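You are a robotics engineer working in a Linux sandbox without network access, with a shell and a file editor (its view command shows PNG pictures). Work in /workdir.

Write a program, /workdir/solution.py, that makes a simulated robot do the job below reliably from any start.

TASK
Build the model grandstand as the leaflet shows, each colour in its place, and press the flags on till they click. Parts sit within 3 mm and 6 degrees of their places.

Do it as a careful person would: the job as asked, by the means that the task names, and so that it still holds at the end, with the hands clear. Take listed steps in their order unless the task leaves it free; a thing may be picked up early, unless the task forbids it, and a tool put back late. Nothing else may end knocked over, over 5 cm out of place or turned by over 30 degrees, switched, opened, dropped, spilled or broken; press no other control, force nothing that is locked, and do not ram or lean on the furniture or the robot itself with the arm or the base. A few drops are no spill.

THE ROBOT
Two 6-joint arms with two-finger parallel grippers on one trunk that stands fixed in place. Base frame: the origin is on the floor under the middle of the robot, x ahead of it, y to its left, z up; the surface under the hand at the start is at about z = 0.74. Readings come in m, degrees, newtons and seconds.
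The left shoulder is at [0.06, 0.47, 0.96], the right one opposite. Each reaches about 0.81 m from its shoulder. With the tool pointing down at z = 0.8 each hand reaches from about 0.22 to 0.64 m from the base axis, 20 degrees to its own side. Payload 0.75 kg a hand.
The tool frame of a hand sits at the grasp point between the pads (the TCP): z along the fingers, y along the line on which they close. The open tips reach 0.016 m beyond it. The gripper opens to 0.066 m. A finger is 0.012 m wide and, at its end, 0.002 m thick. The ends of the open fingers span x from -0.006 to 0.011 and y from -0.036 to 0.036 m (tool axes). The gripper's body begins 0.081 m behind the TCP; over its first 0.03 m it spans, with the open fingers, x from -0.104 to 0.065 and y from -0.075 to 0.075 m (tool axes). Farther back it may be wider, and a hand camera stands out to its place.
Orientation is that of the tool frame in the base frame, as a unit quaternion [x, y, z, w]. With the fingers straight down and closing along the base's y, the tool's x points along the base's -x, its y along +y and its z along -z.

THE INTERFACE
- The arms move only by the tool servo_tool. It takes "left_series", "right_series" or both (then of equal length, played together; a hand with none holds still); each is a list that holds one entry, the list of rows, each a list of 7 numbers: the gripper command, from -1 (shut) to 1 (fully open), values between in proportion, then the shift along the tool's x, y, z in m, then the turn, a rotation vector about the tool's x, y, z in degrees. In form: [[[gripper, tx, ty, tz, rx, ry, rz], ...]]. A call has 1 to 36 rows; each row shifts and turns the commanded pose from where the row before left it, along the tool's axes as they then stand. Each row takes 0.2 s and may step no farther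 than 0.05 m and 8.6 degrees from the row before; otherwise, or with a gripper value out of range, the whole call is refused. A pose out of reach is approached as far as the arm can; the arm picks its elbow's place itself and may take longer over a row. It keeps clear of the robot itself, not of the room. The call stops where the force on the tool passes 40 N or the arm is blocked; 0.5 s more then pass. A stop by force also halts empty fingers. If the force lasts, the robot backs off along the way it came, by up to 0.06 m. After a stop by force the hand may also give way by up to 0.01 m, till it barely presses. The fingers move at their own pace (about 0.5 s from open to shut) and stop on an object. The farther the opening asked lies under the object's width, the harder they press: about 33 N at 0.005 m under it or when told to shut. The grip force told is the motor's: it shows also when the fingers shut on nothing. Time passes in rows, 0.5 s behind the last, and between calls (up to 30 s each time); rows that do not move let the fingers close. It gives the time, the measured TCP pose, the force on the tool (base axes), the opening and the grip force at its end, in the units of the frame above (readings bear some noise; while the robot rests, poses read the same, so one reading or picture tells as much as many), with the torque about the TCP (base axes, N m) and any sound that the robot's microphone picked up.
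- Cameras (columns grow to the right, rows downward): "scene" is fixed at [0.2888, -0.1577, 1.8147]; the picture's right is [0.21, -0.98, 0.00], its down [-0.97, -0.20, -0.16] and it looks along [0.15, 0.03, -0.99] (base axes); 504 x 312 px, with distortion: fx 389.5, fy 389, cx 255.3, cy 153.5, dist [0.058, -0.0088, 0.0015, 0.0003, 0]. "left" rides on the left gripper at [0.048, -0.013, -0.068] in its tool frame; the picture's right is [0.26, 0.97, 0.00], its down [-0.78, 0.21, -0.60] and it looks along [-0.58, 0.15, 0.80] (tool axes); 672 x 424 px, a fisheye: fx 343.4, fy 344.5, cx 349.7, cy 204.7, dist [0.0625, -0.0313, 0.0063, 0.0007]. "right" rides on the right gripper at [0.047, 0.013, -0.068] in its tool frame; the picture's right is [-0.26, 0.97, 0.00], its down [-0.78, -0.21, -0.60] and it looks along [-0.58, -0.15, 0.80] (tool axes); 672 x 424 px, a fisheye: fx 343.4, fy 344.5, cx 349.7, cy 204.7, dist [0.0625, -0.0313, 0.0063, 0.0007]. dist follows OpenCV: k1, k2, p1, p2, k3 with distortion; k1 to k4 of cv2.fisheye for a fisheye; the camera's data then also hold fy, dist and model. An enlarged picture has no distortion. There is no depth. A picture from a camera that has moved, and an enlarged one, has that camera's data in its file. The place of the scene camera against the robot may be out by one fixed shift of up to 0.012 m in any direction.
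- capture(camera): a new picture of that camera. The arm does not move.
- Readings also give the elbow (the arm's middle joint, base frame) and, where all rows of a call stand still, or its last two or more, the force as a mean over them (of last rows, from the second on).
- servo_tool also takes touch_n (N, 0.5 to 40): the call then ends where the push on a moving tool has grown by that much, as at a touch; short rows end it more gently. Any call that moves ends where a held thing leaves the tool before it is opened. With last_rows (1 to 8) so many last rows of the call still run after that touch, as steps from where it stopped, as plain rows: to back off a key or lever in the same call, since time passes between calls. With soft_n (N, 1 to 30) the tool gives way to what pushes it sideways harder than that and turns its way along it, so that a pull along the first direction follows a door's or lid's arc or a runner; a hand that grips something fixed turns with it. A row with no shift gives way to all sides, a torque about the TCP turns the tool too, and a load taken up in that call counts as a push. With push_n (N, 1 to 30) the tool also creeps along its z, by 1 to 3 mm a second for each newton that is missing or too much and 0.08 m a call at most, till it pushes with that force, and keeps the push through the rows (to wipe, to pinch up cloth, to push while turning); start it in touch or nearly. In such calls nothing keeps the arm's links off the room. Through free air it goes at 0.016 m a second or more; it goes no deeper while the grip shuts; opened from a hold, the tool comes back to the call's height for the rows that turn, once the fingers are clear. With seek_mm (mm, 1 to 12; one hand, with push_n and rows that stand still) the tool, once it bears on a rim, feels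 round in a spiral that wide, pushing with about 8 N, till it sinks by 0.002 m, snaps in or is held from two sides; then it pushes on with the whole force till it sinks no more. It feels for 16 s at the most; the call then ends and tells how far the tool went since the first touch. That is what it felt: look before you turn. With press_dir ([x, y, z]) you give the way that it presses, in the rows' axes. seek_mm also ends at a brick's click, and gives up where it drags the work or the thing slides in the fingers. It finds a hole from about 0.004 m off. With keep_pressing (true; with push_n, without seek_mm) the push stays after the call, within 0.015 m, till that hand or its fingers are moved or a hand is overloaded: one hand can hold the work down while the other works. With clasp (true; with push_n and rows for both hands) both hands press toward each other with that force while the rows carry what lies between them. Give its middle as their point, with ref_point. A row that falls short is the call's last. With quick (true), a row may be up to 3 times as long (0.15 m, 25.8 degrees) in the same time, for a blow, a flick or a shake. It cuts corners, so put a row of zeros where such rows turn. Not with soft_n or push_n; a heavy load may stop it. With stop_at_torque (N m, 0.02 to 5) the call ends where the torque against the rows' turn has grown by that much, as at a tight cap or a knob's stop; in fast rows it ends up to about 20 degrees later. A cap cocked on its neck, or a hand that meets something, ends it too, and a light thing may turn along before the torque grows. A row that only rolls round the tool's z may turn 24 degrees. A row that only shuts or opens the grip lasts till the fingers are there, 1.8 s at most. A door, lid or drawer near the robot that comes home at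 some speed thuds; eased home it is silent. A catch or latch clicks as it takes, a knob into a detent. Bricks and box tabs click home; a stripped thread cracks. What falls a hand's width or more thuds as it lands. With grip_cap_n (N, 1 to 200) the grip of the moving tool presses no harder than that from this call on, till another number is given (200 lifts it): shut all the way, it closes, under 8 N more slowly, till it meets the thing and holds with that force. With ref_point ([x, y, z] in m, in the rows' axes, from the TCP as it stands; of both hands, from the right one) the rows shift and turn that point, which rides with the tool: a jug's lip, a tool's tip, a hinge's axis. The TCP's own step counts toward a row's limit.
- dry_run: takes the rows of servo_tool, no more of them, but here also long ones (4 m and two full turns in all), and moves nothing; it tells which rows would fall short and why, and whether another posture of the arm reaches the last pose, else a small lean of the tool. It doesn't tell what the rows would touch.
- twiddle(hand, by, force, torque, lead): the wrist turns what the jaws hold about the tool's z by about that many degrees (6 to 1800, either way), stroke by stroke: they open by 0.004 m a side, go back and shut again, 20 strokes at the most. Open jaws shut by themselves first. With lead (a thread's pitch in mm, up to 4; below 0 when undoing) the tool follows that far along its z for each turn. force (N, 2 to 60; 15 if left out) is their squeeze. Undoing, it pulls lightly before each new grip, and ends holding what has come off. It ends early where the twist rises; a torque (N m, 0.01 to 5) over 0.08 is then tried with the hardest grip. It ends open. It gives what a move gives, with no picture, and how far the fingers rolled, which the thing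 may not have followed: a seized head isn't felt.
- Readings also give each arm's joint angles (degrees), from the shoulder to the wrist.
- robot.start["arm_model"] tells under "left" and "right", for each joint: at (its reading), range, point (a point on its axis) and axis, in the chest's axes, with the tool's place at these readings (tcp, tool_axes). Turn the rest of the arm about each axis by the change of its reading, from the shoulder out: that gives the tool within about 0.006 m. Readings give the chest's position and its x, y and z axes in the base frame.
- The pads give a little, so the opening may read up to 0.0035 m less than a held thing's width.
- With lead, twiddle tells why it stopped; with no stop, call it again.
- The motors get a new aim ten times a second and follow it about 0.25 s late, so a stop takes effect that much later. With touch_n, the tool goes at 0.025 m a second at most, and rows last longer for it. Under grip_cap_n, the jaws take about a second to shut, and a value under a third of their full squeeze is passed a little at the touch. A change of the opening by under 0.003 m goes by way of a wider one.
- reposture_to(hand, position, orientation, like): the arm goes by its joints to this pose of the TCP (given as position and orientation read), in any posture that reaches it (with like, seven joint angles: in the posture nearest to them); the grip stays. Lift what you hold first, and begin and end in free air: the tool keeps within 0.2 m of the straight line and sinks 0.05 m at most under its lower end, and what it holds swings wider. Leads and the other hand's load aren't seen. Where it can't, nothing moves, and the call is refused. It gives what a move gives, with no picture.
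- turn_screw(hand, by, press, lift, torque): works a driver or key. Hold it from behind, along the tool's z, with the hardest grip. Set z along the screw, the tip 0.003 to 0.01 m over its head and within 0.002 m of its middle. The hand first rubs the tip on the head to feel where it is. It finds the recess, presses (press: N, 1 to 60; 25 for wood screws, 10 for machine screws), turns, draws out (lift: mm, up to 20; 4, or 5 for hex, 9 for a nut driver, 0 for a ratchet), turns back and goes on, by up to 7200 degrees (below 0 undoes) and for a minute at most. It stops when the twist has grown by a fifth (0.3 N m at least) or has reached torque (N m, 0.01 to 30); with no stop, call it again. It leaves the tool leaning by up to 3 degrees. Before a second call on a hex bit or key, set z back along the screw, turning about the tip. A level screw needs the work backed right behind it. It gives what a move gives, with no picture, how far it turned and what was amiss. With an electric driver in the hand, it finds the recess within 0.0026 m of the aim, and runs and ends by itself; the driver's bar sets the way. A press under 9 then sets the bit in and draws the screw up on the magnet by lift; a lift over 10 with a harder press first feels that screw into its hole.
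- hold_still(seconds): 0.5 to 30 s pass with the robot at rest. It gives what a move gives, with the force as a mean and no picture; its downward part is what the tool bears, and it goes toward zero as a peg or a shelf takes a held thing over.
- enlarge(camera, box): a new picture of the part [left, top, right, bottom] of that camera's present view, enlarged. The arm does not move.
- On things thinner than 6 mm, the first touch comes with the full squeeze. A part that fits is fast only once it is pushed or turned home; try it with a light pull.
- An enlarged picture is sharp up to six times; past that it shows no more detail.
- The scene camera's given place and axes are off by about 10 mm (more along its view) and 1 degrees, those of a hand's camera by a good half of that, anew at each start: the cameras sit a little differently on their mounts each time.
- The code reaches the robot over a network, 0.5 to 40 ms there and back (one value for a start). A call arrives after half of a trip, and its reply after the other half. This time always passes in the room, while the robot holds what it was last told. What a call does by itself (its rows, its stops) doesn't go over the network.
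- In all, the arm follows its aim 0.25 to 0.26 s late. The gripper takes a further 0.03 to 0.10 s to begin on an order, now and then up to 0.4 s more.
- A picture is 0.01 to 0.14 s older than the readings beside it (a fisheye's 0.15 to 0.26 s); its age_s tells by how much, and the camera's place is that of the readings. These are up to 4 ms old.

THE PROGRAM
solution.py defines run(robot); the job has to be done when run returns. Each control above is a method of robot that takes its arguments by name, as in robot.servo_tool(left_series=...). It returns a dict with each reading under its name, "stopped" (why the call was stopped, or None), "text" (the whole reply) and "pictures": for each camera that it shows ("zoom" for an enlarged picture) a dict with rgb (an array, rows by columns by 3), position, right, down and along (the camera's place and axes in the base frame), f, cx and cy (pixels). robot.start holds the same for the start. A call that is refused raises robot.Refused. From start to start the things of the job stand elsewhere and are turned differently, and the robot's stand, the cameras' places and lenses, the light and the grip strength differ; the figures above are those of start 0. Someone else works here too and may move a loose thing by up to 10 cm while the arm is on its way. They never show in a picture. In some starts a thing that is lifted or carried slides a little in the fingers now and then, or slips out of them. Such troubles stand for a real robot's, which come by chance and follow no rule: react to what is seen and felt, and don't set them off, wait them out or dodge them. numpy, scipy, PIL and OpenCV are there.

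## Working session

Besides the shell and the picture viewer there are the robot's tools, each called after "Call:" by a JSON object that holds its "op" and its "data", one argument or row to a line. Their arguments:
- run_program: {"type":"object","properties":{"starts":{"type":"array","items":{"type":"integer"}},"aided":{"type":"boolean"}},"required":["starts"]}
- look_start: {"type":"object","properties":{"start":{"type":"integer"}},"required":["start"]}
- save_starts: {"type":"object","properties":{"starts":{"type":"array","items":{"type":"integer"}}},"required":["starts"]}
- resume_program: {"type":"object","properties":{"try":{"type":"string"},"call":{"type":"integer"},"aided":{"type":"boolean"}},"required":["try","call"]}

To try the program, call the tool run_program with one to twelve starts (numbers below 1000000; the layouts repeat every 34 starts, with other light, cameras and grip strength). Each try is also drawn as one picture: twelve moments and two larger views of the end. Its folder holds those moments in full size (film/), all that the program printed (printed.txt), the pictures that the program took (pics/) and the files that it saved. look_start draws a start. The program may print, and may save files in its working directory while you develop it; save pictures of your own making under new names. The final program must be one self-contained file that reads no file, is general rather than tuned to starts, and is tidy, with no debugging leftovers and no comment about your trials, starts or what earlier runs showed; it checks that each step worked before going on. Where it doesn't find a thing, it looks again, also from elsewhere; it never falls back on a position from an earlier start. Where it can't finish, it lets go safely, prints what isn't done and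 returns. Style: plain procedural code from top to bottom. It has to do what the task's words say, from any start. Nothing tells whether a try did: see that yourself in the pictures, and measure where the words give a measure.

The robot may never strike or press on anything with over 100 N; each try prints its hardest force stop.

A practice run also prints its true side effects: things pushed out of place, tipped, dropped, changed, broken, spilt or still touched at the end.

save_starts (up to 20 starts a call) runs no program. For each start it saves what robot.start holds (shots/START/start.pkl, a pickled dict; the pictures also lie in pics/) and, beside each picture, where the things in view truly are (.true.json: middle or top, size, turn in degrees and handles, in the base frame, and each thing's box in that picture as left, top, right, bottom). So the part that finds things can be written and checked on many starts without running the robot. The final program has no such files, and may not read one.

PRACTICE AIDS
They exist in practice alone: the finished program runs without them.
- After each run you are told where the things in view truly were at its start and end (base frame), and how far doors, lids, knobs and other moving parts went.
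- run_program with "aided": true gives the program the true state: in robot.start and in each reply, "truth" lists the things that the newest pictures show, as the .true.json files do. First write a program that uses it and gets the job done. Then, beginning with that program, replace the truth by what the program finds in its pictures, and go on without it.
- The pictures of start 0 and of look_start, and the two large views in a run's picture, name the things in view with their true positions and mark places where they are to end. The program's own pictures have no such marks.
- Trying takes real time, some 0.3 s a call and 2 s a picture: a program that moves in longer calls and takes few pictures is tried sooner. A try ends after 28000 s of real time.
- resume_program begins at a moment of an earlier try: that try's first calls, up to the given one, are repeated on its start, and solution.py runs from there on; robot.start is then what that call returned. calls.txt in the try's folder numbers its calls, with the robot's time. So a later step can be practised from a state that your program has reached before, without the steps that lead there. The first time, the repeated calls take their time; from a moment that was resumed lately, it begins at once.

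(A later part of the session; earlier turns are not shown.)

```bash
cd /workdir && cat src/j_job.py
```

```text
# ---------------------------------------------------------------- taking and leaving parts

def about_pad(part, shift_mm, turn_deg):
    """The covariance of a held part's twist, from standard deviations at the pads, in the tool's axes."""
    return spread_about(inv(part["local"]) @ pose(PAD), shift_mm, turn_deg)


def middle_of(part):
    return moved(place(part), part["shape"]["middle"])


def shows_paint(world, pic, part):
    """Whether the part's paint shows where the part is believed to be, as far as that place can be seen."""
    _, camera, blockers = view_of(world, pic, part)
    own = [s for s, paint in zip(part["shape"]["bulk"], part["shape"]["paints"]) if paint == "own"]
    points = moved(place(part), np.concatenate([s["middle"] + k * (s["corners"] - s["middle"]) for s in own for k in (0.3, 0.6)]))
    uv = to_pixels(pic, moved(inv(camera), points))
    uv = uv[in_picture(pic, uv, 2) & ~shaded(blockers, camera[:3, 3], points, 1 * MM)]
    return len(uv) < 5 or (paint_maps(tints(sample(smooth(pic), uv[None])), pic["camera"], [part["paint"]]) > 0).mean() > 0.25


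def inspect(world, arms, part, doubt, point=None, half=None):
    """Measures the kit, the part's support and the part in new pictures by the arms' cameras.
    Gives whether the part is there, or None where too little of its place shows."""
    pics = [take_picture(world, arm, point, half) for arm in arms]
    for pic in pics:
        observe_kit(world, pic)
    if part["support"] is not world["plate"] and part["support"]["built"]:
        observe(world, part["support"], pics)
    score = observe(world, part, pics, doubt)
    if score is not None:
        least = 0.5 if part["shape"]["stands"] and not part["shape"]["frail"] else 0.42
        return bool(score > 0.62 or score > least and any(shows_paint(world, pic, part) for pic in pics))


def check_load(world, arms, part, point, half):
    """Measures how the part sits in the fingers, even if it has slid far."""
    for doubt in (about_pad(part, 4, 8), about_pad(part, (7, 1, 7), (6, 25, 6))):
        if part["clicked"] or inspect(world, arms, part, doubt, point, half) is not False:
            return
    need(False, f"the {part['name']} has shifted in the fingers")


def stand_off(world, arm, T):
    """The nearest pose above or behind a tool pose that leaves room for the errors of a long move."""
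    steps = np.array(list(itertools.product((0, 0.015, 0.03), (0, 0.01, 0.02, 0.035, 0.05))))
    Ts = np.array([raised(T @ pose((0, 0, -back)), height) for back, height in steps])
    room = clearance(arm_clouds(arm, Ts, arm["width"], arm["held"]), surroundings(world, arm, arm["held"]))
    return Ts[np.argmax(room.clip(None, 0.014) - steps @ (0.1, 0.05) - (joints_for(arm, Ts)[1] < 0))]


def opening(world, T, grasp, width):
    """How wide the fingers may open round a grasp at the tool pose T: the wider the better, if nothing is near."""
    Ts = np.array([T @ pose((0, 0, -share * grasp["back"])) for share in (0, 0.3, 0.6, 1)])
    near = [s for s in obstacles(world) + [s for arm in world["arms"] if arm["held"] for s in gripper_solids(place(arm["hand"]), arm["width"])]
            if norm(s["middle"] - T[:3, 3]) < s["radius"] + 0.12]
    widths = np.minimum(width + 2 * np.array([GAP, 6 * MM, 8 * MM, 10 * MM]), OPEN)
    room = np.array([clearance(hand_clouds(np.tile(Ts, (4, 1, 1)), widths.repeat(4)), [s]).reshape(4, 4).min(1) for s in near])
    return widths[(room > np.minimum(room[:, :1] - 0.3 * MM, 7 * MM)).all(0)].max()


def let_go(world, arm, T=None):
    """Takes the load off the arm, keeping the pads where the tool pose T puts them, opens the fingers a little
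    and draws them back."""
    part, grasp = arm["held"], arm["grasp"]
    drive(world, arm, place(arm["hand"])[None], False)
    if T is not None:
        settle(world, arm, T, 0.6, 5)
    arm["held"] = None
    if arm["grip"] == -1:
        set_fingers(world, arm, opening(world, place(arm["hand"]), grasp, max(grasp["width"], arm["width"])))
    if part and part["parent"] is arm["hand"]:
        attach(world, part, world["kit"])
    arm["grasp"] = None
    slide(world, arm, place(arm["hand"]) @ pose((0, 0, -grasp["back"])), 0.006)


def take(world, arm, part, grasp):
    """Grips a part that lies, stands or is held out by the other hand, and brings it clear."""
    other, shape, G = other_arm(world, arm), part["shape"], grasp["G"]
    wide = opening(world, place(part) @ G, grasp, grasp["width"])
    behind, doubt = G @ pose((0, 0, -grasp["back"])), spread_about(pose(shape["middle"]), 3, 4)
    part["tried"], part["lay"] = G, part["lay"] if other["held"] else inv(place(world["kit"])) @ place(part)

    def expect(condition, trouble):
        if not condition and not other["held"]:
            lose(world, part)
        need(condition, trouble)

    if not other["held"]:
        go_home(world, other)
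    if wide > arm["width"] and clearance(hand_clouds(place(arm["hand"])[None], wide), obstacles(world))[0] < 4 * MM:
        go_home(world, arm)
    set_fingers(world, arm, wide)
    travel(world, arm, stand_off(world, arm, place(part) @ behind))
    there = inspect(world, [arm], part, doubt)
    if shape["frail"]:
        there = inspect(world, [arm], part, doubt, middle_of(part), 0.04)
    expect(there is not False, f"the {part['name']} is no longer where it was")
    arm["grasp"] = grasp
    slide(world, arm, place(part) @ behind)
    settle(world, arm, place(part) @ behind, 1.5, 4)
    slide(world, arm, place(part) @ G @ pose((0, 0, -1 * MM)), 0.006)
    inspect(world, [arm], part, None, moved(place(arm["hand"]), PAD), 0.045)
    settle(world, arm, place(part) @ G, 0.7, 1.2)
    off = twist_of(inv(G @ pose(PAD)) @ inv(place(part)) @ place(arm["hand"]) @ pose(PAD))
    need(norm(off[:3]) < 3 * MM, f"the fingers don't get to the {part['name']}")
    set_fingers(world, arm, 0.0)
    expect(0.6 * grasp["narrow"] - 1 * MM < arm["width"] < grasp["width"] + 4 * MM, f"the fingers missed the {part['name']}")
    if arm["width"] + 1.5 * MM < (grasp["width"] + grasp["narrow"]) / 2:
        G = grasp["square"]
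    arm["held"] = part
    part["local"] = inv(G @ pose(PAD) @ from_twist(off * (1, 0, 1, 0.5, 1, 0)) @ pose(-PAD))
    assume(world, part, arm["hand"], part["local"], about_pad(part, (1, 0.4, 1), (1.5, 2.5, 1)))
    if other["held"]:
        let_go(world, other)
        go_home(world, other)
    else:
        slide(world, arm, raised(place(arm["hand"]), lift_of(part) + 4 * MM), 0.006, False)
    check_load(world, [arm], part, middle_of(part), 0.02 + 1.1 * shape["radius"])


def carry(world, arm, T):
    """Takes the held part to a pose, or a little off it where room is scarce."""
    go_home(world, other_arm(world, arm))
    travel(world, arm, stand_off(world, arm, T @ inv(arm["held"]["local"])))
    loosen(world, arm["held"], about_pad(arm["held"], 0.3, 0.5))


def set_down(world, arm, spot):
    """Rests the held part on a clear spot."""
    part = arm["held"]
    local = inv(place(world["kit"])) @ spot
    carry(world, arm, raised(spot, 20 * MM))
    for height, step in ((5 * MM, 0.005), (-2 * MM, 0.002)):
        inspect(world, [arm], part, about_pad(part, 4, 8))
        slide(world, arm, raised(place(world["kit"]) @ local, height) @ inv(part["local"]), step, height > 0)
    let_go(world, arm)
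    assume(world, part, world["kit"], local, spread_about(poses(local[:3, :3].T, part["shape"]["middle"]), (2, 2, 0.5), (1, 1, 2)))


def put_aside(world, arm):
    """Lets the held part go just above the mat, in whatever way brings it lowest."""
    part, kit, solids = arm["held"], place(world["kit"]), obstacles(world, arm["held"])
    R = np.concatenate([about(2, np.arange(0, 360, 45.0)) @ about(1, 180.0 - tilt) @ about(2, roll)
                        for tilt in (0, 30, 55) for roll in (0.0, 90.0, 180.0, 270.0)])
    Ts = (poses(R, moved(kit, MAT_SPOTS[::3])[:, None]) @ pose(-moved(part["local"], part["shape"]["middle"]))).reshape(-1, 4, 4)
    Ts = Ts[joints_for(arm, raised(Ts, 0.03))[1] > 8]
    lowest = np.min([cloud[..., 2].min(1) - pad for cloud, pad in arm_clouds(arm, Ts, arm["width"], part)], 0)
    heights = kit[2, 3] + (MAT + 3) * MM - lowest
    Ts = raised(Ts, heights)
    room = clearance(arm_clouds(arm, Ts, OPEN, part), standing(world, solids))
    T = Ts[np.argmin(heights - room + (joints_for(arm, Ts)[1] < 3) + 0.01 * Ts[:, 2, 2])]
    carry(world, arm, raised(T, 20 * MM) @ part["local"])
    slide(world, arm, T, 0.004, False)
    let_go(world, arm)
    lose(world, part)


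# ---------------------------------------------------------------- putting parts in

def off_goal(part, goal):
    """By how much each of the part's feet lies off its place, and by how many degrees it is turned."""
    feet, T = part["shape"]["feet"], inv(place(part["support"])) @ place(part)
    return moved(T, feet) - moved(goal, feet), norm(turn_of(inv(goal) @ T))


def sits_right(part, goal):
    """Whether a part is down in its place."""
    off, turn = off_goal(part, goal)
    return np.abs(off[:, 2]).max() < 1.9 * MM and np.linalg.norm(off, axis=1).max() < 2.6 * MM and turn < 5


def confirm(world, arms, part, goal):
    """Whether a part sits in its place, as the arms' cameras see it or else from other sides."""
    shape, sights = part["shape"], []
    for _ in range(3):
        if sights or not arms:
            assume(world, part, part["support"], goal, SNUG)
            points = moved(place(part), shape["skin"][thinned(np.arange(len(shape["skin"])), 30)[0]])
            arms = [arm for arm in world["arms"] if go_and_see(world, arm, points, 0.14 + shape["radius"], (35, 20, 55), [], sights)]
        loosen(world, part, spread(1, 1.5))
        there = inspect(world, arms, part, spread(3, 6), middle_of(part), 0.03 + 0.8 * shape["radius"])
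        if there and sits_right(part, goal):
            return True
        sights += [unit(middle_of(part) - place(arm["camera"])[:3, 3]) for arm in arms]
    attach(world, part, world["kit"])
    if not there or np.linalg.norm(off_goal(part, goal)[0], axis=1).max() > 2.6 * MM:
        lose(world, part)
    return False


def put_in(world, arm, spot):
    """Lines the held part up over a place, with the other camera looking on from the side, and puts it in.
    While it doesn't enter, it is known to stand on the rim. A loose fit that sticks well inside is left to drop."""
    part, helper = arm["held"], other_arm(world, arm)
    shape, sink, support = part["shape"], part["shape"]["sink"], part["support"]
    goal = inv(place(support)) @ spot

    def over(height, aside=(0, 0)):
        return place(support) @ pose((*aside, height)) @ goal

    def lower(*stops, step=0.0015, free=False):
        Ts = [place(arm["hand"])] + [within_reach(arm, over(*stop) @ inv(part["local"]), over(*stop)[:3, 3]) for stop in stops]
        drive(world, arm, np.concatenate([line(A, B, step) for A, B in zip(Ts, Ts[1:])]), free)
        if not free:
            loosen(world, arm["hand"], spread(0.7, 0.2))
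            loosen(world, part, about_pad(part, 0.5, 1))
            loosen(world, world["plate"], CREEP)

    def measure():
        check_load(world, watchers, part, moved(over(sink), (0, 0, 0.008)), 0.03 + 0.8 * shape["radius"])
        return off_goal(part, goal)

    def enters():
        lower((sink + 11 * MM, (-2 * MM, 0)), step=0.005, free=True)
        lower((sink + 7 * MM, (-2 * MM, 0)), (sink + 3.5 * MM,), free=True)
        off, turn = measure()
        if np.abs(off[:, :2]).max() > 1.2 * MM or turn > 2.5:
            lower((sink + 2.5 * MM,), free=True)
        aside = np.zeros(2)
        for depth in np.array([4.5, 5.5, 6, 6.5]) * MM:
            lower((sink + 0.5 * MM, aside), (sink - depth, aside))
            off, turn = measure()
            if off[:, 2].max() < sink - 2.6 * MM and turn < 6:
                return True
            aside = np.clip(aside - 0.6 * off[:, :2].mean(0), -2 * MM, 2 * MM)
            to_rim = sink - 0.2 * MM - off[:, 2]
            foot = np.abs(to_rim).argmin()
            if to_rim.min() * to_rim.max() > 0 and -3.5 * MM < to_rim[foot] < depth - 3.2 * MM:
                learn_height(world, part, shape["feet"][foot], to_rim[foot])
        return False

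    def goes_home():
        height = off_goal(part, goal)[0][:, 2].max()
        for press in np.array([2, 4, 7, 10, 13] if part["clicks"] else [2, 4, 6]) * MM:
            lower((-press,), step=0.002)
            before, height = height, measure()[0][:, 2].max()
            if part["clicked"] if part["clicks"] else height < 0.8 * MM or before - 0.5 * MM < height < sink / 2:
                return True
        return height < sink / 2

    carry(world, arm, over(lift_of(part)))
    points = np.concatenate([moved(over(height), shape["feet"]) for height in (sink + 1 * MM, sink + 12 * MM)])
    lowered = [s for height in (0, sink) for s in arm_solids(world, arm, over(height) @ inv(part["local"]))]
    sight = unit(points.mean(0) - moved(over(sink) @ inv(part["local"]), arm["camera"]["local"][:3, 3]))
    watchers = [arm] + [helper] * go_and_see(world, helper, points, 0.14 + 0.8 * shape["radius"], (30, 20, 42, 55), lowered, [sight])
    check_load(world, watchers, part, middle_of(part), 0.02 + 1.1 * shape["radius"])
    for last in (False, True):
        if enters() and goes_home() or part["clicked"]:
            break
        lower((lift_of(part),), step=0.005)
        need(not last, f"the {part['name']} doesn't go in")
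    upright = over(off_goal(part, goal)[0][:, 2].mean()) @ inv(part["local"])
    let_go(world, arm, upright if shape["hold"][0, 2] > 0.05 else None)
    need(confirm(world, watchers, part, goal) or part["clicked"], f"the {part['name']} doesn't sit right")
    part.update(known=True, built=miss(goal, part["goal"], np.zeros((1, 3))) < 1 * MM)
    assume(world, part, support, part["goal"] if part["built"] else goal, SNUG)


def review(world):
    """Looks over what shows of the model from the front; a part that no longer sits in its place is to be built again."""
    roofed = world["parts"][-1]["support"]["built"]
    built = [part for part in world["parts"] if part["built"] and not part["clicked"] and not (roofed and part["name"] == "wall")]
    points = moved(place(world["plate"]), np.array(list(itertools.product((-50, -20, 20), (-100, -40, 40, 100), (25, 70)))) * MM)
    arms = [arm for arm in world["arms"] if go_and_see(world, arm, points, 0.26, (25, 15, 35) if roofed else (50, 35, 65))]
    pics = [take_picture(world, arm, points.mean(0), 0.14) for arm in arms]
    for pic in pics:
        observe_kit(world, pic)
    scores = [observe(world, part, pics, spread(3, 6)) for part in built]
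    for part, score in zip(built, scores):
        if score is not None and (score < 0.45 or not sits_right(part, part["goal"])):
            part["built"] = confirm(world, [], part, part["goal"])


# ---------------------------------------------------------------- the job

def swap(part, twin):
    """Lets two equal parts change roles."""
    for key in ("local", "parent", "slot", "known", "hints", "lay", "tried", "failed"):
        part[key], twin[key] = twin[key], part[key]


def first_plan(world, part):
    """The plan for a part. Unless it is in a hand or on the plate, an equal one takes its turn if that is much easier."""
    if not part["known"]:
        find_again(world, part)
    step = plan(world, part, 7)
    if part["parent"] is world["kit"] and ground(world, moved(part["local"], part["shape"]["middle"])) < -5 * MM:
        for twin in world["parts"]:
            equal = twin is not part and twin["shape"] is part["shape"] and twin["paint"] == part["paint"]
            if equal and twin["known"] and not twin["built"] and step["cost"] > 9:
                swap(part, twin)
                other = plan(world, part, 7)
                if other["cost"] < step["cost"] - 2:
                    step = other
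                else:
                    swap(part, twin)
    return step


def in_the_way(world, part):
    """A loose part that keeps the hands from another and can be laid aside, with the plan for that."""
    def without(parts, *gone):
        return [each for each in parts if all(each is not one for one in gone)]

    def helps(gone):
        return np.isfinite(plan(dict(world, parts=without(world["parts"], *gone)), part, 7)["cost"])

    near = sorted((each for each in without(world["parts"], part) if each["known"] and not each["built"]),
                  key=lambda each: np.linalg.norm(moved(place(each), each["shape"]["skin"]) - middle_of(part), axis=1).min())[:5]
    if helps(gone := near):
        for each in near[::-1]:
            gone = without(gone, each) if helps(without(gone, each)) else gone
        steps = [plan(world, each, 0, ["rest"]) for each in gone]
        if steps and np.isfinite([step["cost"] for step in steps]).all():
            return gone[0], steps[0]
    lose(world, part)
    part["steps"] += 3
    need(False, f"no hand can bring the {part['name']} to its place")


def next_step(world, part):
    """Does what comes next to get the part into its place."""
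    for arm in world["arms"]:
        if arm["held"] and (arm["held"] is not part or sum(G is arm["grasp"]["G"] for G in part["failed"]) > 1):
            put_aside(world, arm)
    step, kinds = first_plan(world, part), KINDS
    if np.isinf(step["cost"]) and part["parent"] is world["kit"]:
        (part, step), kinds = in_the_way(world, part), ["rest"]
    need(np.isfinite(step["cost"]), f"no hand can move the {part['name']} on")
    arm = step["arm"]
    if not arm["held"]:
        take(world, arm, part, step["grasp"])
        anew = plan(world, part, 12 if step["kind"] == "build" else 0, kinds)
        if np.isfinite(anew["cost"]):
            step = anew
        need(step is anew or miss(part["local"], inv(step["grasp"]["G"]), part["shape"]["corners"]) < 4 * MM,
             f"the {part['name']} sits badly in the fingers")
    if step["kind"] == "hand":
        carry(world, arm, step["spot"])
        take(world, step["taker"], part, step["regrasp"])
    elif step["kind"] == "rest":
        set_down(world, arm, step["spot"])
    else:
        put_in(world, arm, step["spot"])


def recover(world):
    """After a mishap: notes what the hands have lost, lets go of what hasn't come out of the place where it lay,
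    and draws the empty hands back."""
    for arm in world["arms"]:
        part, arm["held"] = arm["held"], None
        if part and arm["width"] > 1 * MM:
            send(world, arm, [], 2)
        if part and part["parent"] is arm["hand"]:
            if arm["width"] > 1 * MM:
                arm["held"] = part
            else:
                lose(world, part)
    for arm in world["arms"]:
        part = arm["held"]
        stuck = part and miss(place(world["kit"]) @ part["lay"], place(part), part["shape"]["corners"]) < part["shape"]["sink"] + 3 * MM
        if arm["grasp"] and (stuck or not part):
            let_go(world, arm)


def attempt(world, action, *arguments):
    """Does an action and, if it goes wrong, says so and gets the hands free. Gives whether it went well."""
    for round_number in range(3):
        try:
            if round_number:
                recover(world)
            else:
                action(world, *arguments)
            return round_number == 0
        except (RuntimeError, ValueError, IndexError, world["robot"].Refused) as trouble:
            print(trouble)
    return False


def next_part(world):
    """The first part, in the leaflet's order, that can be built now. One that has failed often waits for the rest."""
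    ready = [part for part in world["parts"] if not part["built"] and part["steps"] < 16 and all(each["built"] for each in part["after"])]
    return min(ready, key=lambda part: part["steps"] // 8, default=None)


def build(world):
    """Builds part after part. A grasp that ended badly is noted, so that another is tried. The model is looked
    over before the roof goes on, and at the end."""
    roof = world["parts"][-1]["support"]
    while part := next_part(world):
        part["steps"] += 1
        if not attempt(world, next_step, part):
            part["failed"].append(part["tried"])
        if part["built"] and any(next_part(world) is each for each in (roof, None)):
            attempt(world, review)


def run(robot):
    world = make_world(robot)
    if attempt(world, get_bearings) or attempt(world, get_bearings):
        attempt(world, survey, world["parts"])
        build(world)
    for arm in world["arms"]:
        if arm["held"]:
            attempt(world, put_aside, arm)
    for arm in world["arms"]:
        attempt(world, go_home, arm)
    for part in world["parts"]:
        if not part["built"] or part["clicks"] and not part["clicked"]:
            print(f"not done: the {part['name']} " + ("didn't click" if part["built"] else "is not in its place"))
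```

```bash
cd /workdir && cat src/h_hunt.py src/e_world.py
```

```text
# ---------------------------------------------------------------- finding a part that has fallen

def evidence(view, solids, part):
    """What a picture has to say about a missing part, at a quarter of its size: the distance to the known solids,
    and how much each pixel looks like the part's own and other paint where these wouldn't show anyway."""
    pic, camera, _ = view
    rgb = cv2.resize(smooth(pic), None, fx=0.25, fy=0.25, interpolation=cv2.INTER_AREA)
    uv = np.moveaxis(np.indices(rgb.shape[:2])[::-1], 0, -1) * 4 + 1.5
    far, which = first_hits(solids, camera[:3, 3], to_rays(pic, uv).reshape(-1, 3) @ camera[:3, :3].T, 1 * MM)
    expected = np.array([str(s["paint"]) for s in solids] + ["any"])[which].reshape(rgb.shape[:2])
    maps = paint_maps(tints(rgb), pic["camera"], paints_of(part))
    for k, paint in enumerate(paints_of(part)):
        maps[..., k] = np.where(np.isin(expected, (paint, "any", "None")), maps[..., k].clip(None, 0), maps[..., k])
    return dict(view=view, far=far.reshape(rgb.shape[:2]), maps=maps)


def rating(part, evidences, Ts, blur, edges, worst=-1.0):
    """How well each of many poses of the part explains the paints in the pictures and, with some weight, their edges.
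    A wrong paint counts no less than `worst`."""
    shape, total = part["shape"], np.zeros(len(Ts))
    points, normals, owners = shape["scatter"]
    other = np.array([paint != "own" for paint in shape["paints"]], int)[owners]
    ids = thinned(np.arange(len(shape["at"])), 200)[0]
    for each in evidences:
        pic, camera, _ = each["view"]
        M, scale = (inv(camera) @ Ts).astype(np.float32), pic["f"] / norm(moved(inv(camera), Ts[0, :3, 3]))
        eyes = -np.einsum("nji,nj->ni", M[:, :3, :3], M[:, :3, 3])

        def projected(at):
            P = swept(M, at.astype(np.float32))
            uv = to_pixels(pic, P)
            u, v = np.moveaxis(np.clip(uv / 4, 0, np.array(each["far"].shape[::-1]) - 1).astype(int), -1, 0)
            return uv, u, v, in_picture(pic, uv, 2) & (np.sqrt(np.einsum("nij,nij->ni", P, P)) < each["far"][v, u] + 5 * MM)

        def facing(at, normal):
            return (eyes @ normal.T - np.sum(at * normal, 1)) / np.linalg.norm(eyes, axis=1, keepdims=True)

        _, u, v, shows = projected(points)
        maps = cv2.GaussianBlur(each["maps"].clip(worst), (0, 0), blur * scale / 4)
        total += 4 * np.mean(maps[v, u, other] * shows * facing(points, normals).clip(0), 1)
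        if edges:
            at, level = shape["at"][ids], int(np.clip(np.log2(blur * scale / 1.5), 0, 3))
            uv, _, _, shows = projected(at)
            f1, f2 = facing(at, shape["n1"][ids]), facing(at, shape["n2"][ids])
            shows &= ((f1 > 0) != (f2 > 0)) | (shape["crease"][ids] & (np.minimum(f1, f2) > 0.12))
            along = to_pixels(pic, swept(M, (at + 2 * MM * shape["way"][ids]).astype(np.float32))) - uv
            way = np.round(np.arctan2(along[..., 0], -along[..., 1]) / np.pi * WAYS).astype(int) % WAYS
            maps = edge_maps(pic, level)
            u, v = np.moveaxis(np.clip(uv / 2 ** level + 0.5, 0, np.array(maps.shape[:0:-1]) - 1).astype(int), -1, 0)
            total += edges * 2 * ((maps[way, v, u] / 255 - 0.3) * shows) @ shape["length"][ids] / shape["length"][ids].sum()
    return total / len(evidences)


def tumbled(part, solids, centre, reach, count):
    """Random poses in which the part may have come to lie on the solids, with its middle within reach of a centre.
    Some keep about the turn that it had last."""
    shape, step = part["shape"], 3 * MM
    size = int((reach + shape["radius"]) / step) + 2
    eye = centre + 100 * UP
    grid = centre + np.dstack([np.moveaxis(np.indices((2 * size + 1,) * 2) - size, 0, -1) * step, np.zeros((2 * size + 1,) * 2)])
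    heights = eye[2] - first_hits(solids, eye, unit(grid.reshape(-1, 3) - eye), -1.5 * MM)[0].reshape(grid.shape[:2]) + 1.5 * MM
    rests = np.array([rest[:3, :3] for rest in shape["rests"]] + [np.eye(3)])
    lean = RANDOM.normal(size=(count, 3)) * RANDOM.choice([0.02, 0.2, 0.6], (count, 1))
    R = about(2, RANDOM.uniform(0, 360, count)) @ rests[RANDOM.integers(len(rests), size=count)]
    R[::4] = place(part)[:3, :3]
    shifts = RANDOM.uniform(-reach, reach, (count, 3)) * RANDOM.choice([0.4, 1], (count, 1))
    Ts = poses(Rotation.from_rotvec(lean).as_matrix() @ R, shifts * (1, 1, 0)) @ pose(-shape["middle"])
    skin = swept(Ts.astype(np.float32), shape["skin"][thinned(np.arange(len(shape["skin"])), 80)[0]].astype(np.float32))
    i, j = np.moveaxis(np.round(skin[..., :2] / step).astype(int) + size, -1, 0)
    Ts[:, :3, 3] += np.c_[np.tile(centre[:2], (count, 1)), (heights[i, j].clip(TABLE_TOP) - skin[..., 2]).max(1)]
    return Ts


def likeliest(part, evidences, solids, centre, reach):
    """Distinct poses near a centre that explain the pictures well, best first: the best of many random ones,
    each improved by random steps."""
    shape = part["shape"]
    middle, coarse = pose(shape["middle"]), 1.5 * MM + shape["radius"] / 25
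    for span, batches in ((reach, 16), (0.25 * shape["radius"] + 3 * MM, 6)):
        Ts = tumbled(part, solids, centre, span, 2000 * batches)
        merit = np.concatenate([rating(part, evidences, batch, coarse + span / 60, 0, -0.05) for batch in np.split(Ts, batches)])
        Ts, kept = Ts[np.argsort(-merit)[:1500]], []
        Ts = Ts[np.argsort(-rating(part, evidences, Ts, coarse, 1, -0.25))]
        while len(Ts) and len(kept) < 24:
            kept.append(Ts[0])
            Ts = Ts[np.linalg.norm(swept(Ts, shape["corners"]) - moved(Ts[0], shape["corners"]), axis=2).max(1) > 0.45 * shape["radius"]]
        Ts = np.array(kept)
        for size in np.geomspace(2 * coarse, 0.6 * MM, 12):
            steps = RANDOM.normal(size=(len(Ts) * 70, 6)) * size * RANDOM.uniform(0.1, 1.2, (len(Ts) * 70, 1))
            steps[::70] = 0
            steps = poses(Rotation.from_rotvec(steps[:, 3:] / shape["levers"]).as_matrix(), steps[:, :3])
            Ts = (Ts @ middle)[:, None] @ steps.reshape(-1, 70, 4, 4) @ inv(middle)
            merit = rating(part, evidences, Ts.reshape(-1, 4, 4), 0.7 * size, 1, -0.25).reshape(-1, 70)
            Ts, merit = Ts[np.arange(len(Ts)), merit.argmax(1)], merit.max(1)
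        Ts = Ts[np.argsort(-merit)]
        centre = moved(Ts[0], shape["middle"])
    return Ts


def fit_in_all(part, evidences, T):
    """Fits the part to several pictures in turn. Gives its pose and how well its edges and paints fit;
    wood and white have an allowance, as they often lie on their like."""
    shape, views, results = part["shape"], [each["view"] for each in evidences], []
    cov = spread_about(pose(shape["middle"]), 2, np.degrees(2.5 * MM / shape["levers"]))
    for view in views * 2:
        results.append(fit(view, shape, T, cov + spread(0.4, 0.2), spread(1e-3, 1e-3) if len(results) >= len(views) else None))
        T, cov = results[-1]["pose"], results[-1]["cov"]
    shown = [result["score"] for result in results[len(views):] if result["count"] >= 40]
    return dict(pose=T, explains=sum(explained(view, shape, T) for view in views), score=np.median(shown) if len(shown) > 1 else 0.0,
                painted=rating(part, evidences, T[None], 1 * MM, 0)[0] + 0.25 * (part["paint"] in ("wood", "white")))


def flips(shape):
    """The turns about a part's middle that leave its box about the same."""
    size, middle, turns = np.ptp(shape["corners"], axis=0), pose(shape["middle"]), Rotation.create_group("O").as_matrix()
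    return middle @ poses(turns[np.abs(np.abs(turns) @ size - size).max(1) < 9.5 * MM], 0) @ inv(middle)


def best_fit(part, evidences, Ts):
    """The fit, from any of the poses or from a flip of the best one, that explains the pictures best."""
    fits = []
    for _ in range(2):
        fits += [fit_in_all(part, evidences, T) for T in Ts]
        most = max([result["explains"] for result in fits] + [50])
        best = max(fits, key=lambda result: result["explains"] / most + result["painted"] + 0.5 * (result["painted"] > 0))
        Ts = best["pose"] @ flips(part["shape"])
    return best


def hunt(world, part, centre):
    """Looks from several sides for a part that lies, in any way, not far from a point. Gives whether it was found."""
    kit, radius, seen, sights = world["kit"], part["shape"]["radius"], [], []
    centre, reach = np.r_[centre[:2], place(kit)[2, 3]], 0.11
    suspects = [part["local"], part["lay"], inv(place(kit)) @ place(part["support"]) @ part["goal"]]
    for slopes in ((70, 85, 55), (50, 65, 38), (60, 45, 80), (45, 60, 35)):
        arms = sorted(world["arms"], key=lambda arm: norm(arm["shoulder"] - centre))
        points = centre + np.array(list(itertools.product((-1, 0, 1), (-1, 0, 1), (0.1,)))) * (0.5 * reach + 0.4 * radius)
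        arm = next((arm for arm in arms if go_and_see(world, arm, points, 0.13 + 1.1 * reach + 0.6 * radius, slopes, [], sights)), None)
        if arm is None:
            continue
        look(world, arm)
        pic = take_picture(world, arm, centre, reach + radius)
        observe_kit(world, pic)
        view, solids = view_of(world, pic, part), obstacles(world, part)
        sights.append(unit(centre - view[1][:3, 3]))
        hands = [s for each in world["arms"] for s in gripper_solids(place(each["hand"]), each["width"])[:8 if each is arm else None]]
        seen.append((evidence(view, solids + hands, part), inv(place(kit)) @ view[1]))
        evidences = [dict(each, view=(each["view"][0], place(kit) @ camera, each["view"][2])) for each, camera in seen]
        if len(seen) < 2:
            continue
        best = best_fit(part, evidences, [*place(kit) @ suspects, *likeliest(part, evidences, solids, centre, reach)[:6]])
        suspects.append(inv(place(kit)) @ best["pose"])
        if best["score"] > 0.78 - 0.065 * len(seen) and best["painted"] > 0:
            assume(world, part, kit, suspects[-1], spread_about(pose(part["shape"]["middle"]), 1, 1.5))
            part["known"] = True
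            return True
    return False


def lose(world, part):
    """Notes that a part is no longer where it was believed to be."""
    attach(world, part, world["kit"])
    part.update(known=False, built=False, hints=[moved(part["local"], part["shape"]["middle"])])


def print_is_up(world, part):
    """Whether a board's print, which stands in its upper half, shows where its believed pose puts that half."""
    shape, T = part["shape"], place(part)
    arm = next((arm for arm in world["arms"] if go_and_see(world, arm, moved(T, shape["corners"]), 0.17, (50, 75, 25), [], T[:3, 1:3].T)), None)
    need(arm is not None, f"the print of the {part['name']} is not to be seen")
    pic = take_picture(world, arm, moved(T, shape["middle"]), 0.07)
    observe(world, part, [pic])
    face = shape["middle"] + np.sign(moved(inv(place(part)), place(arm["camera"])[:3, 3])) * (2 * MM, 0, 0)
    tint, shows, _ = from_above(view_of(world, pic, part), place(part) @ pose(face, (0, -90, 0)), (0.011, 0.03), 0.5 * MM)
    ink = (np.abs(tint - np.median(tint, (0, 1))).sum(-1) * shows).mean(1)
    return ink @ np.linspace(-1, 1, len(ink)) > 0


def turn_right_way(world, part, before):
    """A panel's outline is the same in four poses: takes the one that fits its print and is turned least from before."""
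    Ts = flips(part["shape"])
    if "board" in part["name"]:
        Ts = Ts[(Ts[:, 2, 2] > 0) == print_is_up(world, part)]
    T = min(part["local"] @ Ts, key=lambda T: norm(turn_of(inv(before) @ T)))
    assume(world, part, world["kit"], T, spread_about(pose(part["shape"]["middle"]), 1, 1.5))


def find_again(world, part):
    """Hunts for a part wherever there is a hint of it, and looks over the whole table for it."""
    before = part["local"]
    for arm in world["arms"]:
        go_home(world, arm)
    for last in (False, True):
        for _ in range(3):
            if part["hints"] and not part["known"]:
                hint = part["hints"][0]
                part["hints"] = [other for other in part["hints"] if norm(other - hint) > 0.06]
                hunt(world, part, moved(place(world["kit"]), hint))
        if not part["known"] and not last:
            survey(world, [part])
    part["steps"] += 0 if part["known"] else 3
    need(part["known"], f"the {part['name']} is not to be seen")
    if len(part["shape"]["solids"]) == 1:
        turn_right_way(world, part, before)


# ---------------------------------------------------------------- what is believed about the world
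# Every thing has a pose in its parent's frame. One Kalman filter holds the errors of all these poses and of the arms.

FRICTION = np.array([0.16, 0.82, 0.28, 0.14, 0.14, 0.12])
WOBBLE = spread(1.8, 0.45)
SNUG = spread(0.2, 0.5)
CREEP = spread((0.2, 0.2, 0), (0, 0, 0.05))


def add_thing(world, parent, local, cov, **fields):
    first = len(world["cov"])
    world["cov"] = block_diag(world["cov"], cov)
    thing = dict(parent=parent, local=local, slot=slice(first, first + len(cov)), gain=np.eye(6), **fields)
    world["things"].append(thing)
    return thing


def place(thing):
    return thing["local"] if thing["parent"] is None else place(thing["parent"]) @ thing["local"]


def levers(world, thing):
    """The twist of a thing, in the robot's frame, per unit of each error."""
    H = np.zeros((6, len(world["cov"])))
    while thing is not None:
        H[:, thing["slot"]] = adjoint(place(thing)) @ thing["gain"]
        thing = thing["parent"]
    return H


def relative(world, thing, other):
    """The twist of a thing against another, in its own frame, per unit of each error."""
    return adjoint(inv(place(thing))) @ (levers(world, thing) - levers(world, other))


def loosen(world, thing, cov):
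    world["cov"][thing["slot"], thing["slot"]] += cov


def assume(world, thing, parent, local, cov):
    """Gives a thing a new pose and forgets the old one."""
    thing.update(parent=parent, local=local)
    world["cov"][thing["slot"]] = world["cov"][:, thing["slot"]] = 0
    loosen(world, thing, cov)


def attach(world, thing, parent):
    """From now on the thing moves with another parent."""
    F = np.eye(len(world["cov"]))
    F[thing["slot"]] = relative(world, thing, parent)
    world["cov"] = F @ world["cov"] @ F.T
    thing.update(local=inv(place(parent)) @ place(thing), parent=parent)


def spread_about(frame, shift_mm, turn_deg):
    """The covariance of a thing's twist, from standard deviations in a frame that has a pose in the thing's."""
    return adjoint(frame) @ spread(shift_mm, turn_deg) @ adjoint(frame).T


def locate(arm):
    """Sets the arm's pose, and how it depends on the arm's errors, from the joint readings."""
    arm["local"] = true_tool(arm, arm["errors"])
    steps = [inv(arm["local"]) @ true_tool(arm, arm["errors"] + step) for step in np.eye(13) * 1e-5]
    arm["gain"] = np.array([twist_of(step) for step in steps]).T / 1e-5


def note(world, arm, reply):
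    """Takes in a reply. What the arm's errors don't explain about the hand's pose fades as it moves on."""
    before, hand = arm["local"], arm["hand"]
    arm["reading"] = tool_reading(reply, arm["name"])
    arm["joints"], arm["width"] = joints_for(arm, arm["reading"])[0], reply[arm["name"] + "_width"]
    locate(arm)
    step = inv(before) @ arm["local"]
    kept = np.exp(-norm(step[:3, 3]) / 0.25 - norm(turn_of(step)) / 60 - 0.002)
    hand["local"] = from_twist(kept * twist_of(hand["local"]))
    world["cov"][hand["slot"]] *= kept
    world["cov"][:, hand["slot"]] *= kept
    loosen(world, hand, (1 - kept ** 2) * WOBBLE)


def add_arm(world, start, name):
    cov = np.diag(np.r_[[0.005] * 3, 1.0, 1.5, 1.5, 2.5, 2.5, 4, [0.7] * 4] ** 2)
    arm = add_thing(world, None, tool_reading(start, name), cov, errors=np.zeros(13), grip=1.0, held=None, grasp=None,
                    **arm_build(start, name))
    arm["lag"], arm["lag doubt"] = np.c_[np.zeros(6), FRICTION], np.array([np.diag([0.1, 0.2 * f]) ** 2 for f in FRICTION])
    mount = inv(tool_reading(start, name)) @ camera_reading(start["pictures"][name])
    arm["hand"] = add_thing(world, arm, np.eye(4), WOBBLE)
    arm["camera"] = add_thing(world, arm["hand"], mount, spread((4, 4, 8), 0.6), white=np.array([0.04, -0.09, 5.1]))
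    note(world, arm, start)
    arm["command"] = forward(arm, arm["joints"] + droop(arm, arm["joints"]))[0]
    return arm


def add_parts(world):
    """The parts in the leaflet's order, each with its place, and with its stand where it has one."""
    plate, parts = world["plate"], []

    def add(name, shape, paint, support, goal, stand=None, after=(), clicks=False):
        parts.append(add_thing(world, world["kit"], pose(np.r_[stand or (0, 0), MAT] * MM), spread(0.3, 1), name=name, shape=shape,
                               paint=paint, support=support, goal=pose(np.array(goal) * MM), after=after, clicks=clicks,
                               known=bool(stand), built=False, clicked=False, hints=[], steps=0, lay=np.eye(4), tried=np.eye(4), failed=[]))
        return parts[-1]

    frame, figure, board, post, flag = frame_shape(), figure_shape(), panel_shape(46, 32), post_shape(), flag_shape()
    for y, stand, name in zip(SLOTS[::-1], FRAME_STANDS, ("left", "middle", "right")):
        add(name + " frame", frame, "wood", plate, (0, y, -SINK), stand)
    pegs = (-40, 40, -20)
    rows = [add(paint + " row", row_shape(pegs[k]), paint, plate, (26 * k - 26, 0, 28 + 17 * k - SINK), after=parts[:3])
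            for k, paint in enumerate(("red", "white", "blue"))]
    for row, peg, paint in zip(rows, pegs, ("yellow", "green", "orange")):
        add(paint + " figure", figure, paint, row, (0, peg, 9), after=[row])
    add("wall", panel_shape(97, 100), "teal", plate, (53, 0, -SINK), WALL_STAND)
    for paint, y, stand in zip(("yellow", "green"), (51, -51), BOARD_STANDS):
        add(paint + " board", board, paint, plate, (-53, y, -SINK), stand)
    for corner, stand, name in zip(CORNERS, POST_STANDS, ("back left", "front left", "back right", "front right")):
        add(name + " post", post, "white", plate, (*corner, -SINK), stand)
    roof = add("roof", roof_shape(), "red", plate, (0, 0, 112 - SINK), after=parts[:])
    for y, name in ((81, "left"), (-81, "right")):
        add(name + " flag", flag, "white", roof, (0, y, 4), after=[roof], clicks=True)
    return parts


def make_world(robot):
    world = dict(robot=robot, cov=np.zeros((0, 0)), things=[], room=room_solids(),
                 trunk=box((-150, 168), (-560, 560), (600, 890)), link=box((-38, 38), (-38, 38), (-30, 330)))
    world["arms"] = [add_arm(world, robot.start, name) for name in ("left", "right")]
    world["kit"] = add_thing(world, None, pose((0, 0, TABLE_TOP - TABLE * MM)), np.zeros((6, 6)),
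                             name="kit", shape=kit_shape(), known=False)
    world["plate"] = add_thing(world, world["kit"], np.eye(4), CREEP, name="base plate", shape=plate_shape(), known=True)
    world["parts"] = add_parts(world)
    world["leaflet"] = add_thing(world, world["kit"], pose(np.array([180, 0, TABLE + 2]) * MM, (0, -62, 0)), np.zeros((6, 6)),
                                 name="leaflet", shape=leaflet_shape(), known=True)
    return world


def other_arm(world, arm):
    return world["arms"][arm is world["arms"][0]]


def gripper_solids(T, width, margin=0.0):
    return [placed(piece, T @ pose((0, side * width / 2, 0)), margin) for piece, side, _ in gripper()]


def arm_solids(world, arm, T, margin=0.0):
    """The gripper and the two links of an arm whose tool has the pose T."""
    _, elbow, wrist, axes = forward(arm, joints_for(arm, T)[0])
    solids = gripper_solids(T, arm["width"], margin)
    for a, b in ((arm["shoulder"], elbow), (elbow, wrist)):
        z = unit(b - a)
        solids.append(placed(world["link"], poses(np.c_[np.cross(axes[0], z), axes[0], z], a), margin))
    return solids


def obstacles(world, *without):
    """All that is known to stand around, the arms apart."""
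    if not world["kit"]["known"]:
        return [world["trunk"], box((150, 900), (-700, 700), (700, 880))]
    solids = [placed(world["trunk"], np.eye(4))] + [placed(s, place(world["kit"]), 0, paint) for s, paint in zip(world["room"], ("wood", "any"))]
    for thing in [world["kit"], world["plate"], world["leaflet"]] + world["parts"]:
        if thing["known"] and not any(thing is other for other in without):
            T, shape = place(thing), thing["shape"]
            frail = shape.get("frail") and not thing["built"]
            solids += [placed(s, T, 0, thing["paint"] if paint == "own" else paint, frail) for s, paint in zip(shape["bulk"], shape["paints"])]
    return solids


def standing(world, solids):
    """Those of the solids that rise above the mat."""
    floor = place(world["kit"])[2, 3] + (MAT + 2) * MM
    return [s for s in solids if s["corners"][:, 2].max() > floor]


# ---------------------------------------------------------------- looking

def take_picture(world, arm, point=None, half=None):
    """A picture by the arm's camera: whole, or enlarged to about `half` on all sides of a point."""
    if point is None:
        pic = world["robot"].capture(camera=arm["name"])["pictures"][arm["name"]]
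    else:
        whole, P = world["robot"].start["pictures"][arm["name"]], moved(inv(place(arm["camera"])), point)
        size = np.array(whole["rgb"].shape[1::-1])
        half = np.clip(half / norm(P) * whole["f"], 45, size[1] / 2 - 1)
        middle = np.clip(to_pixels(whole, P), half, size - half)
        frame = [int(v) for v in np.r_[middle - half, middle + half]]
        pic = world["robot"].enlarge(camera=arm["name"], box=frame)["pictures"]["zoom"]
    return dict(pic, camera=arm["camera"])


def view_of(world, pic, thing):
    """The picture, its camera's pose, and what may hide the thing in it."""
    blockers = standing(world, obstacles(world, thing)) if world["kit"]["known"] else []
    for arm in world["arms"]:
        if pic["camera"] is arm["camera"]:
            blockers += gripper_solids(place(arm["hand"]), arm["width"], 0.7 * MM)[:8]
        else:
            blockers += arm_solids(world, arm, place(arm["hand"]), 1.5 * MM)
    return pic, place(pic["camera"]), blockers


def match(world, thing, pic, around=None):
    """Fits the thing to the picture, within what is believed about its pose and the camera's."""
    H = relative(world, thing, pic["camera"])
    prior = H @ world["cov"] @ H.T + spread(0.04, 0.02)
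    result = fit(view_of(world, pic, thing), thing["shape"], place(thing), prior, around)
    return dict(result, H=H, prior=prior, seen=inv(place(pic["camera"])) @ result["pose"])


def correct(world, change):
    """Takes a change of all the errors into the poses."""
    for thing in world["things"]:
        if "errors" in thing:
            thing["errors"] = thing["errors"] + change[thing["slot"]]
            locate(thing)
        else:
            thing["local"] = thing["local"] @ from_twist(change[thing["slot"]])


def learn(world, thing, camera, result):
    """The Kalman update by a fit."""
    gain = world["cov"] @ result["H"].T @ np.linalg.inv(result["prior"])
    for _ in range(2):
        correct(world, gain @ twist_of(inv(place(thing)) @ place(camera) @ result["seen"]))
    cov = world["cov"] - gain @ (result["prior"] - result["cov"]) @ gain.T
    world["cov"] = (cov + cov.T) / 2


def learn_height(world, part, point, rise):
    """The Kalman update by a touch, which shows a point of the part to lie so much higher over its support."""
    up = place(part)[2, :3]
    h = np.r_[up, np.cross(point, up)] @ relative(world, part, part["support"])
    gain = world["cov"] @ h / (h @ world["cov"] @ h + (0.15 * MM) ** 2)
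    correct(world, gain * rise)
    world["cov"] = world["cov"] - np.outer(gain, h @ world["cov"])


def weigh(world, sightings, doubts):
    """Takes in sightings of one moment, each a thing and a picture. If one fits badly, they are tried again with
    each doubt: a handicap, and things with more spread of their poses. Gives the fits of the best try."""
    def belief():
        return world["cov"].copy(), [dict(each) for each in world["things"]]

    def believe(cov, things):
        world["cov"] = cov.copy()
        for each, fields in zip(world["things"], things):
            each.update(fields)

    def attempt(sightings, handicap):
        results = []
        for thing, pic in sightings:
            result = match(world, thing, pic)
            if result["count"] >= 30:
                results.append(dict(result, thing=thing, pic=pic))
                if result["score"] > 0.4:
                    learn(world, thing, pic["camera"], result)
        weights = np.array([min(result["count"], 200) for result in results])
        merit = weights @ [result["score"] - 0.003 * result["strain"] for result in results] / max(weights.sum(), 1)
        return dict(results=results, merit=merit - handicap, belief=belief())

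    before = belief()
    best = attempt(sightings, 0)
    sightings = [(result["thing"], result["pic"]) for result in best["results"]]
    for handicap, doubt in doubts:
        if best["merit"] + handicap < 0.85 and any(result["score"] < 0.6 or result["strain"] > 25 for result in best["results"]):
            for order in itertools.permutations(sightings):
                believe(*before)
                for thing, cov in doubt:
                    loosen(world, thing, cov)
                other = attempt(order, handicap)
                best = other if other["merit"] > max(0.35, best["merit"]) else best
    believe(*best["belief"])
    return best["results"]


def observe(world, thing, pics, doubt=None):
    """Measures a thing in pictures. Gives how well it fits, from 0 to 1, or None where too little of it shows."""
    results = weigh(world, [(thing, pic) for pic in pics], [] if doubt is None else [(0.05, [(thing, doubt)])])
    return np.mean([result["score"] for result in results]) if results else None


def find_plate(world, pic):
    """Searches a picture for the base plate all around its believed place, in case it has been pushed far."""
    plate, doubt = world["plate"], spread((12, 12, 2), (0.6, 0.6, 5))
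    view, steps = view_of(world, pic, plate), np.linspace(-0.09, 0.09, 7)
    fits = [fit(view, plate["shape"], place(plate) @ pose((x, y, 0)), doubt) for x in steps for y in steps]
    best = max(fits, key=lambda result: explained(view, plate["shape"], result["pose"]))
    if best["score"] > 0.6 and best["count"] > 200:
        flat = twist_of(inv(place(world["kit"])) @ best["pose"]) * (1, 1, 0, 0, 0, 1)
        assume(world, plate, world["kit"], from_twist(flat), spread((3, 3, 0), (0, 0, 1)))
        observe(world, plate, [pic])


def observe_kit(world, pic):
    """Measures the base plate and the mat, first the one that shows more. The plate may have slid on the mat."""
    plate, hand = world["plate"], (pic["camera"]["parent"], spread(5, 1.2))
    things = sorted((plate, world["kit"]), key=lambda thing: -len(visible_edges(view_of(world, pic, thing), thing["shape"], place(thing), 500)[0]))
    results = weigh(world, [(thing, pic) for thing in things], [(0.05, [hand]), (0.11, [hand, (plate, spread((7, 7, 0), (0, 0, 2)))])])
    if any(result["thing"] is plate and result["count"] > 200 and result["score"] < 0.33 for result in results):
        find_plate(world, take_picture(world, pic["camera"]["parent"]["parent"]))


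def observe_fingers(world, arm, pic):
    """Finds the camera's place on the hand from the outline of the open fingers."""
    hand, camera = arm["hand"], arm["camera"]
    H = relative(world, hand, camera)
    prior = H @ world["cov"] @ H.T + spread((0.7, 0.2, 0.7), 0.2)
    result = fit((pic, place(camera), []), finger_tips(arm["width"]), place(hand), prior)
    if result["score"] > 0.5:
        learn(world, hand, camera, dict(result, H=H, prior=prior, seen=inv(place(camera)) @ result["pose"]))
    return result["score"] > 0.5
```

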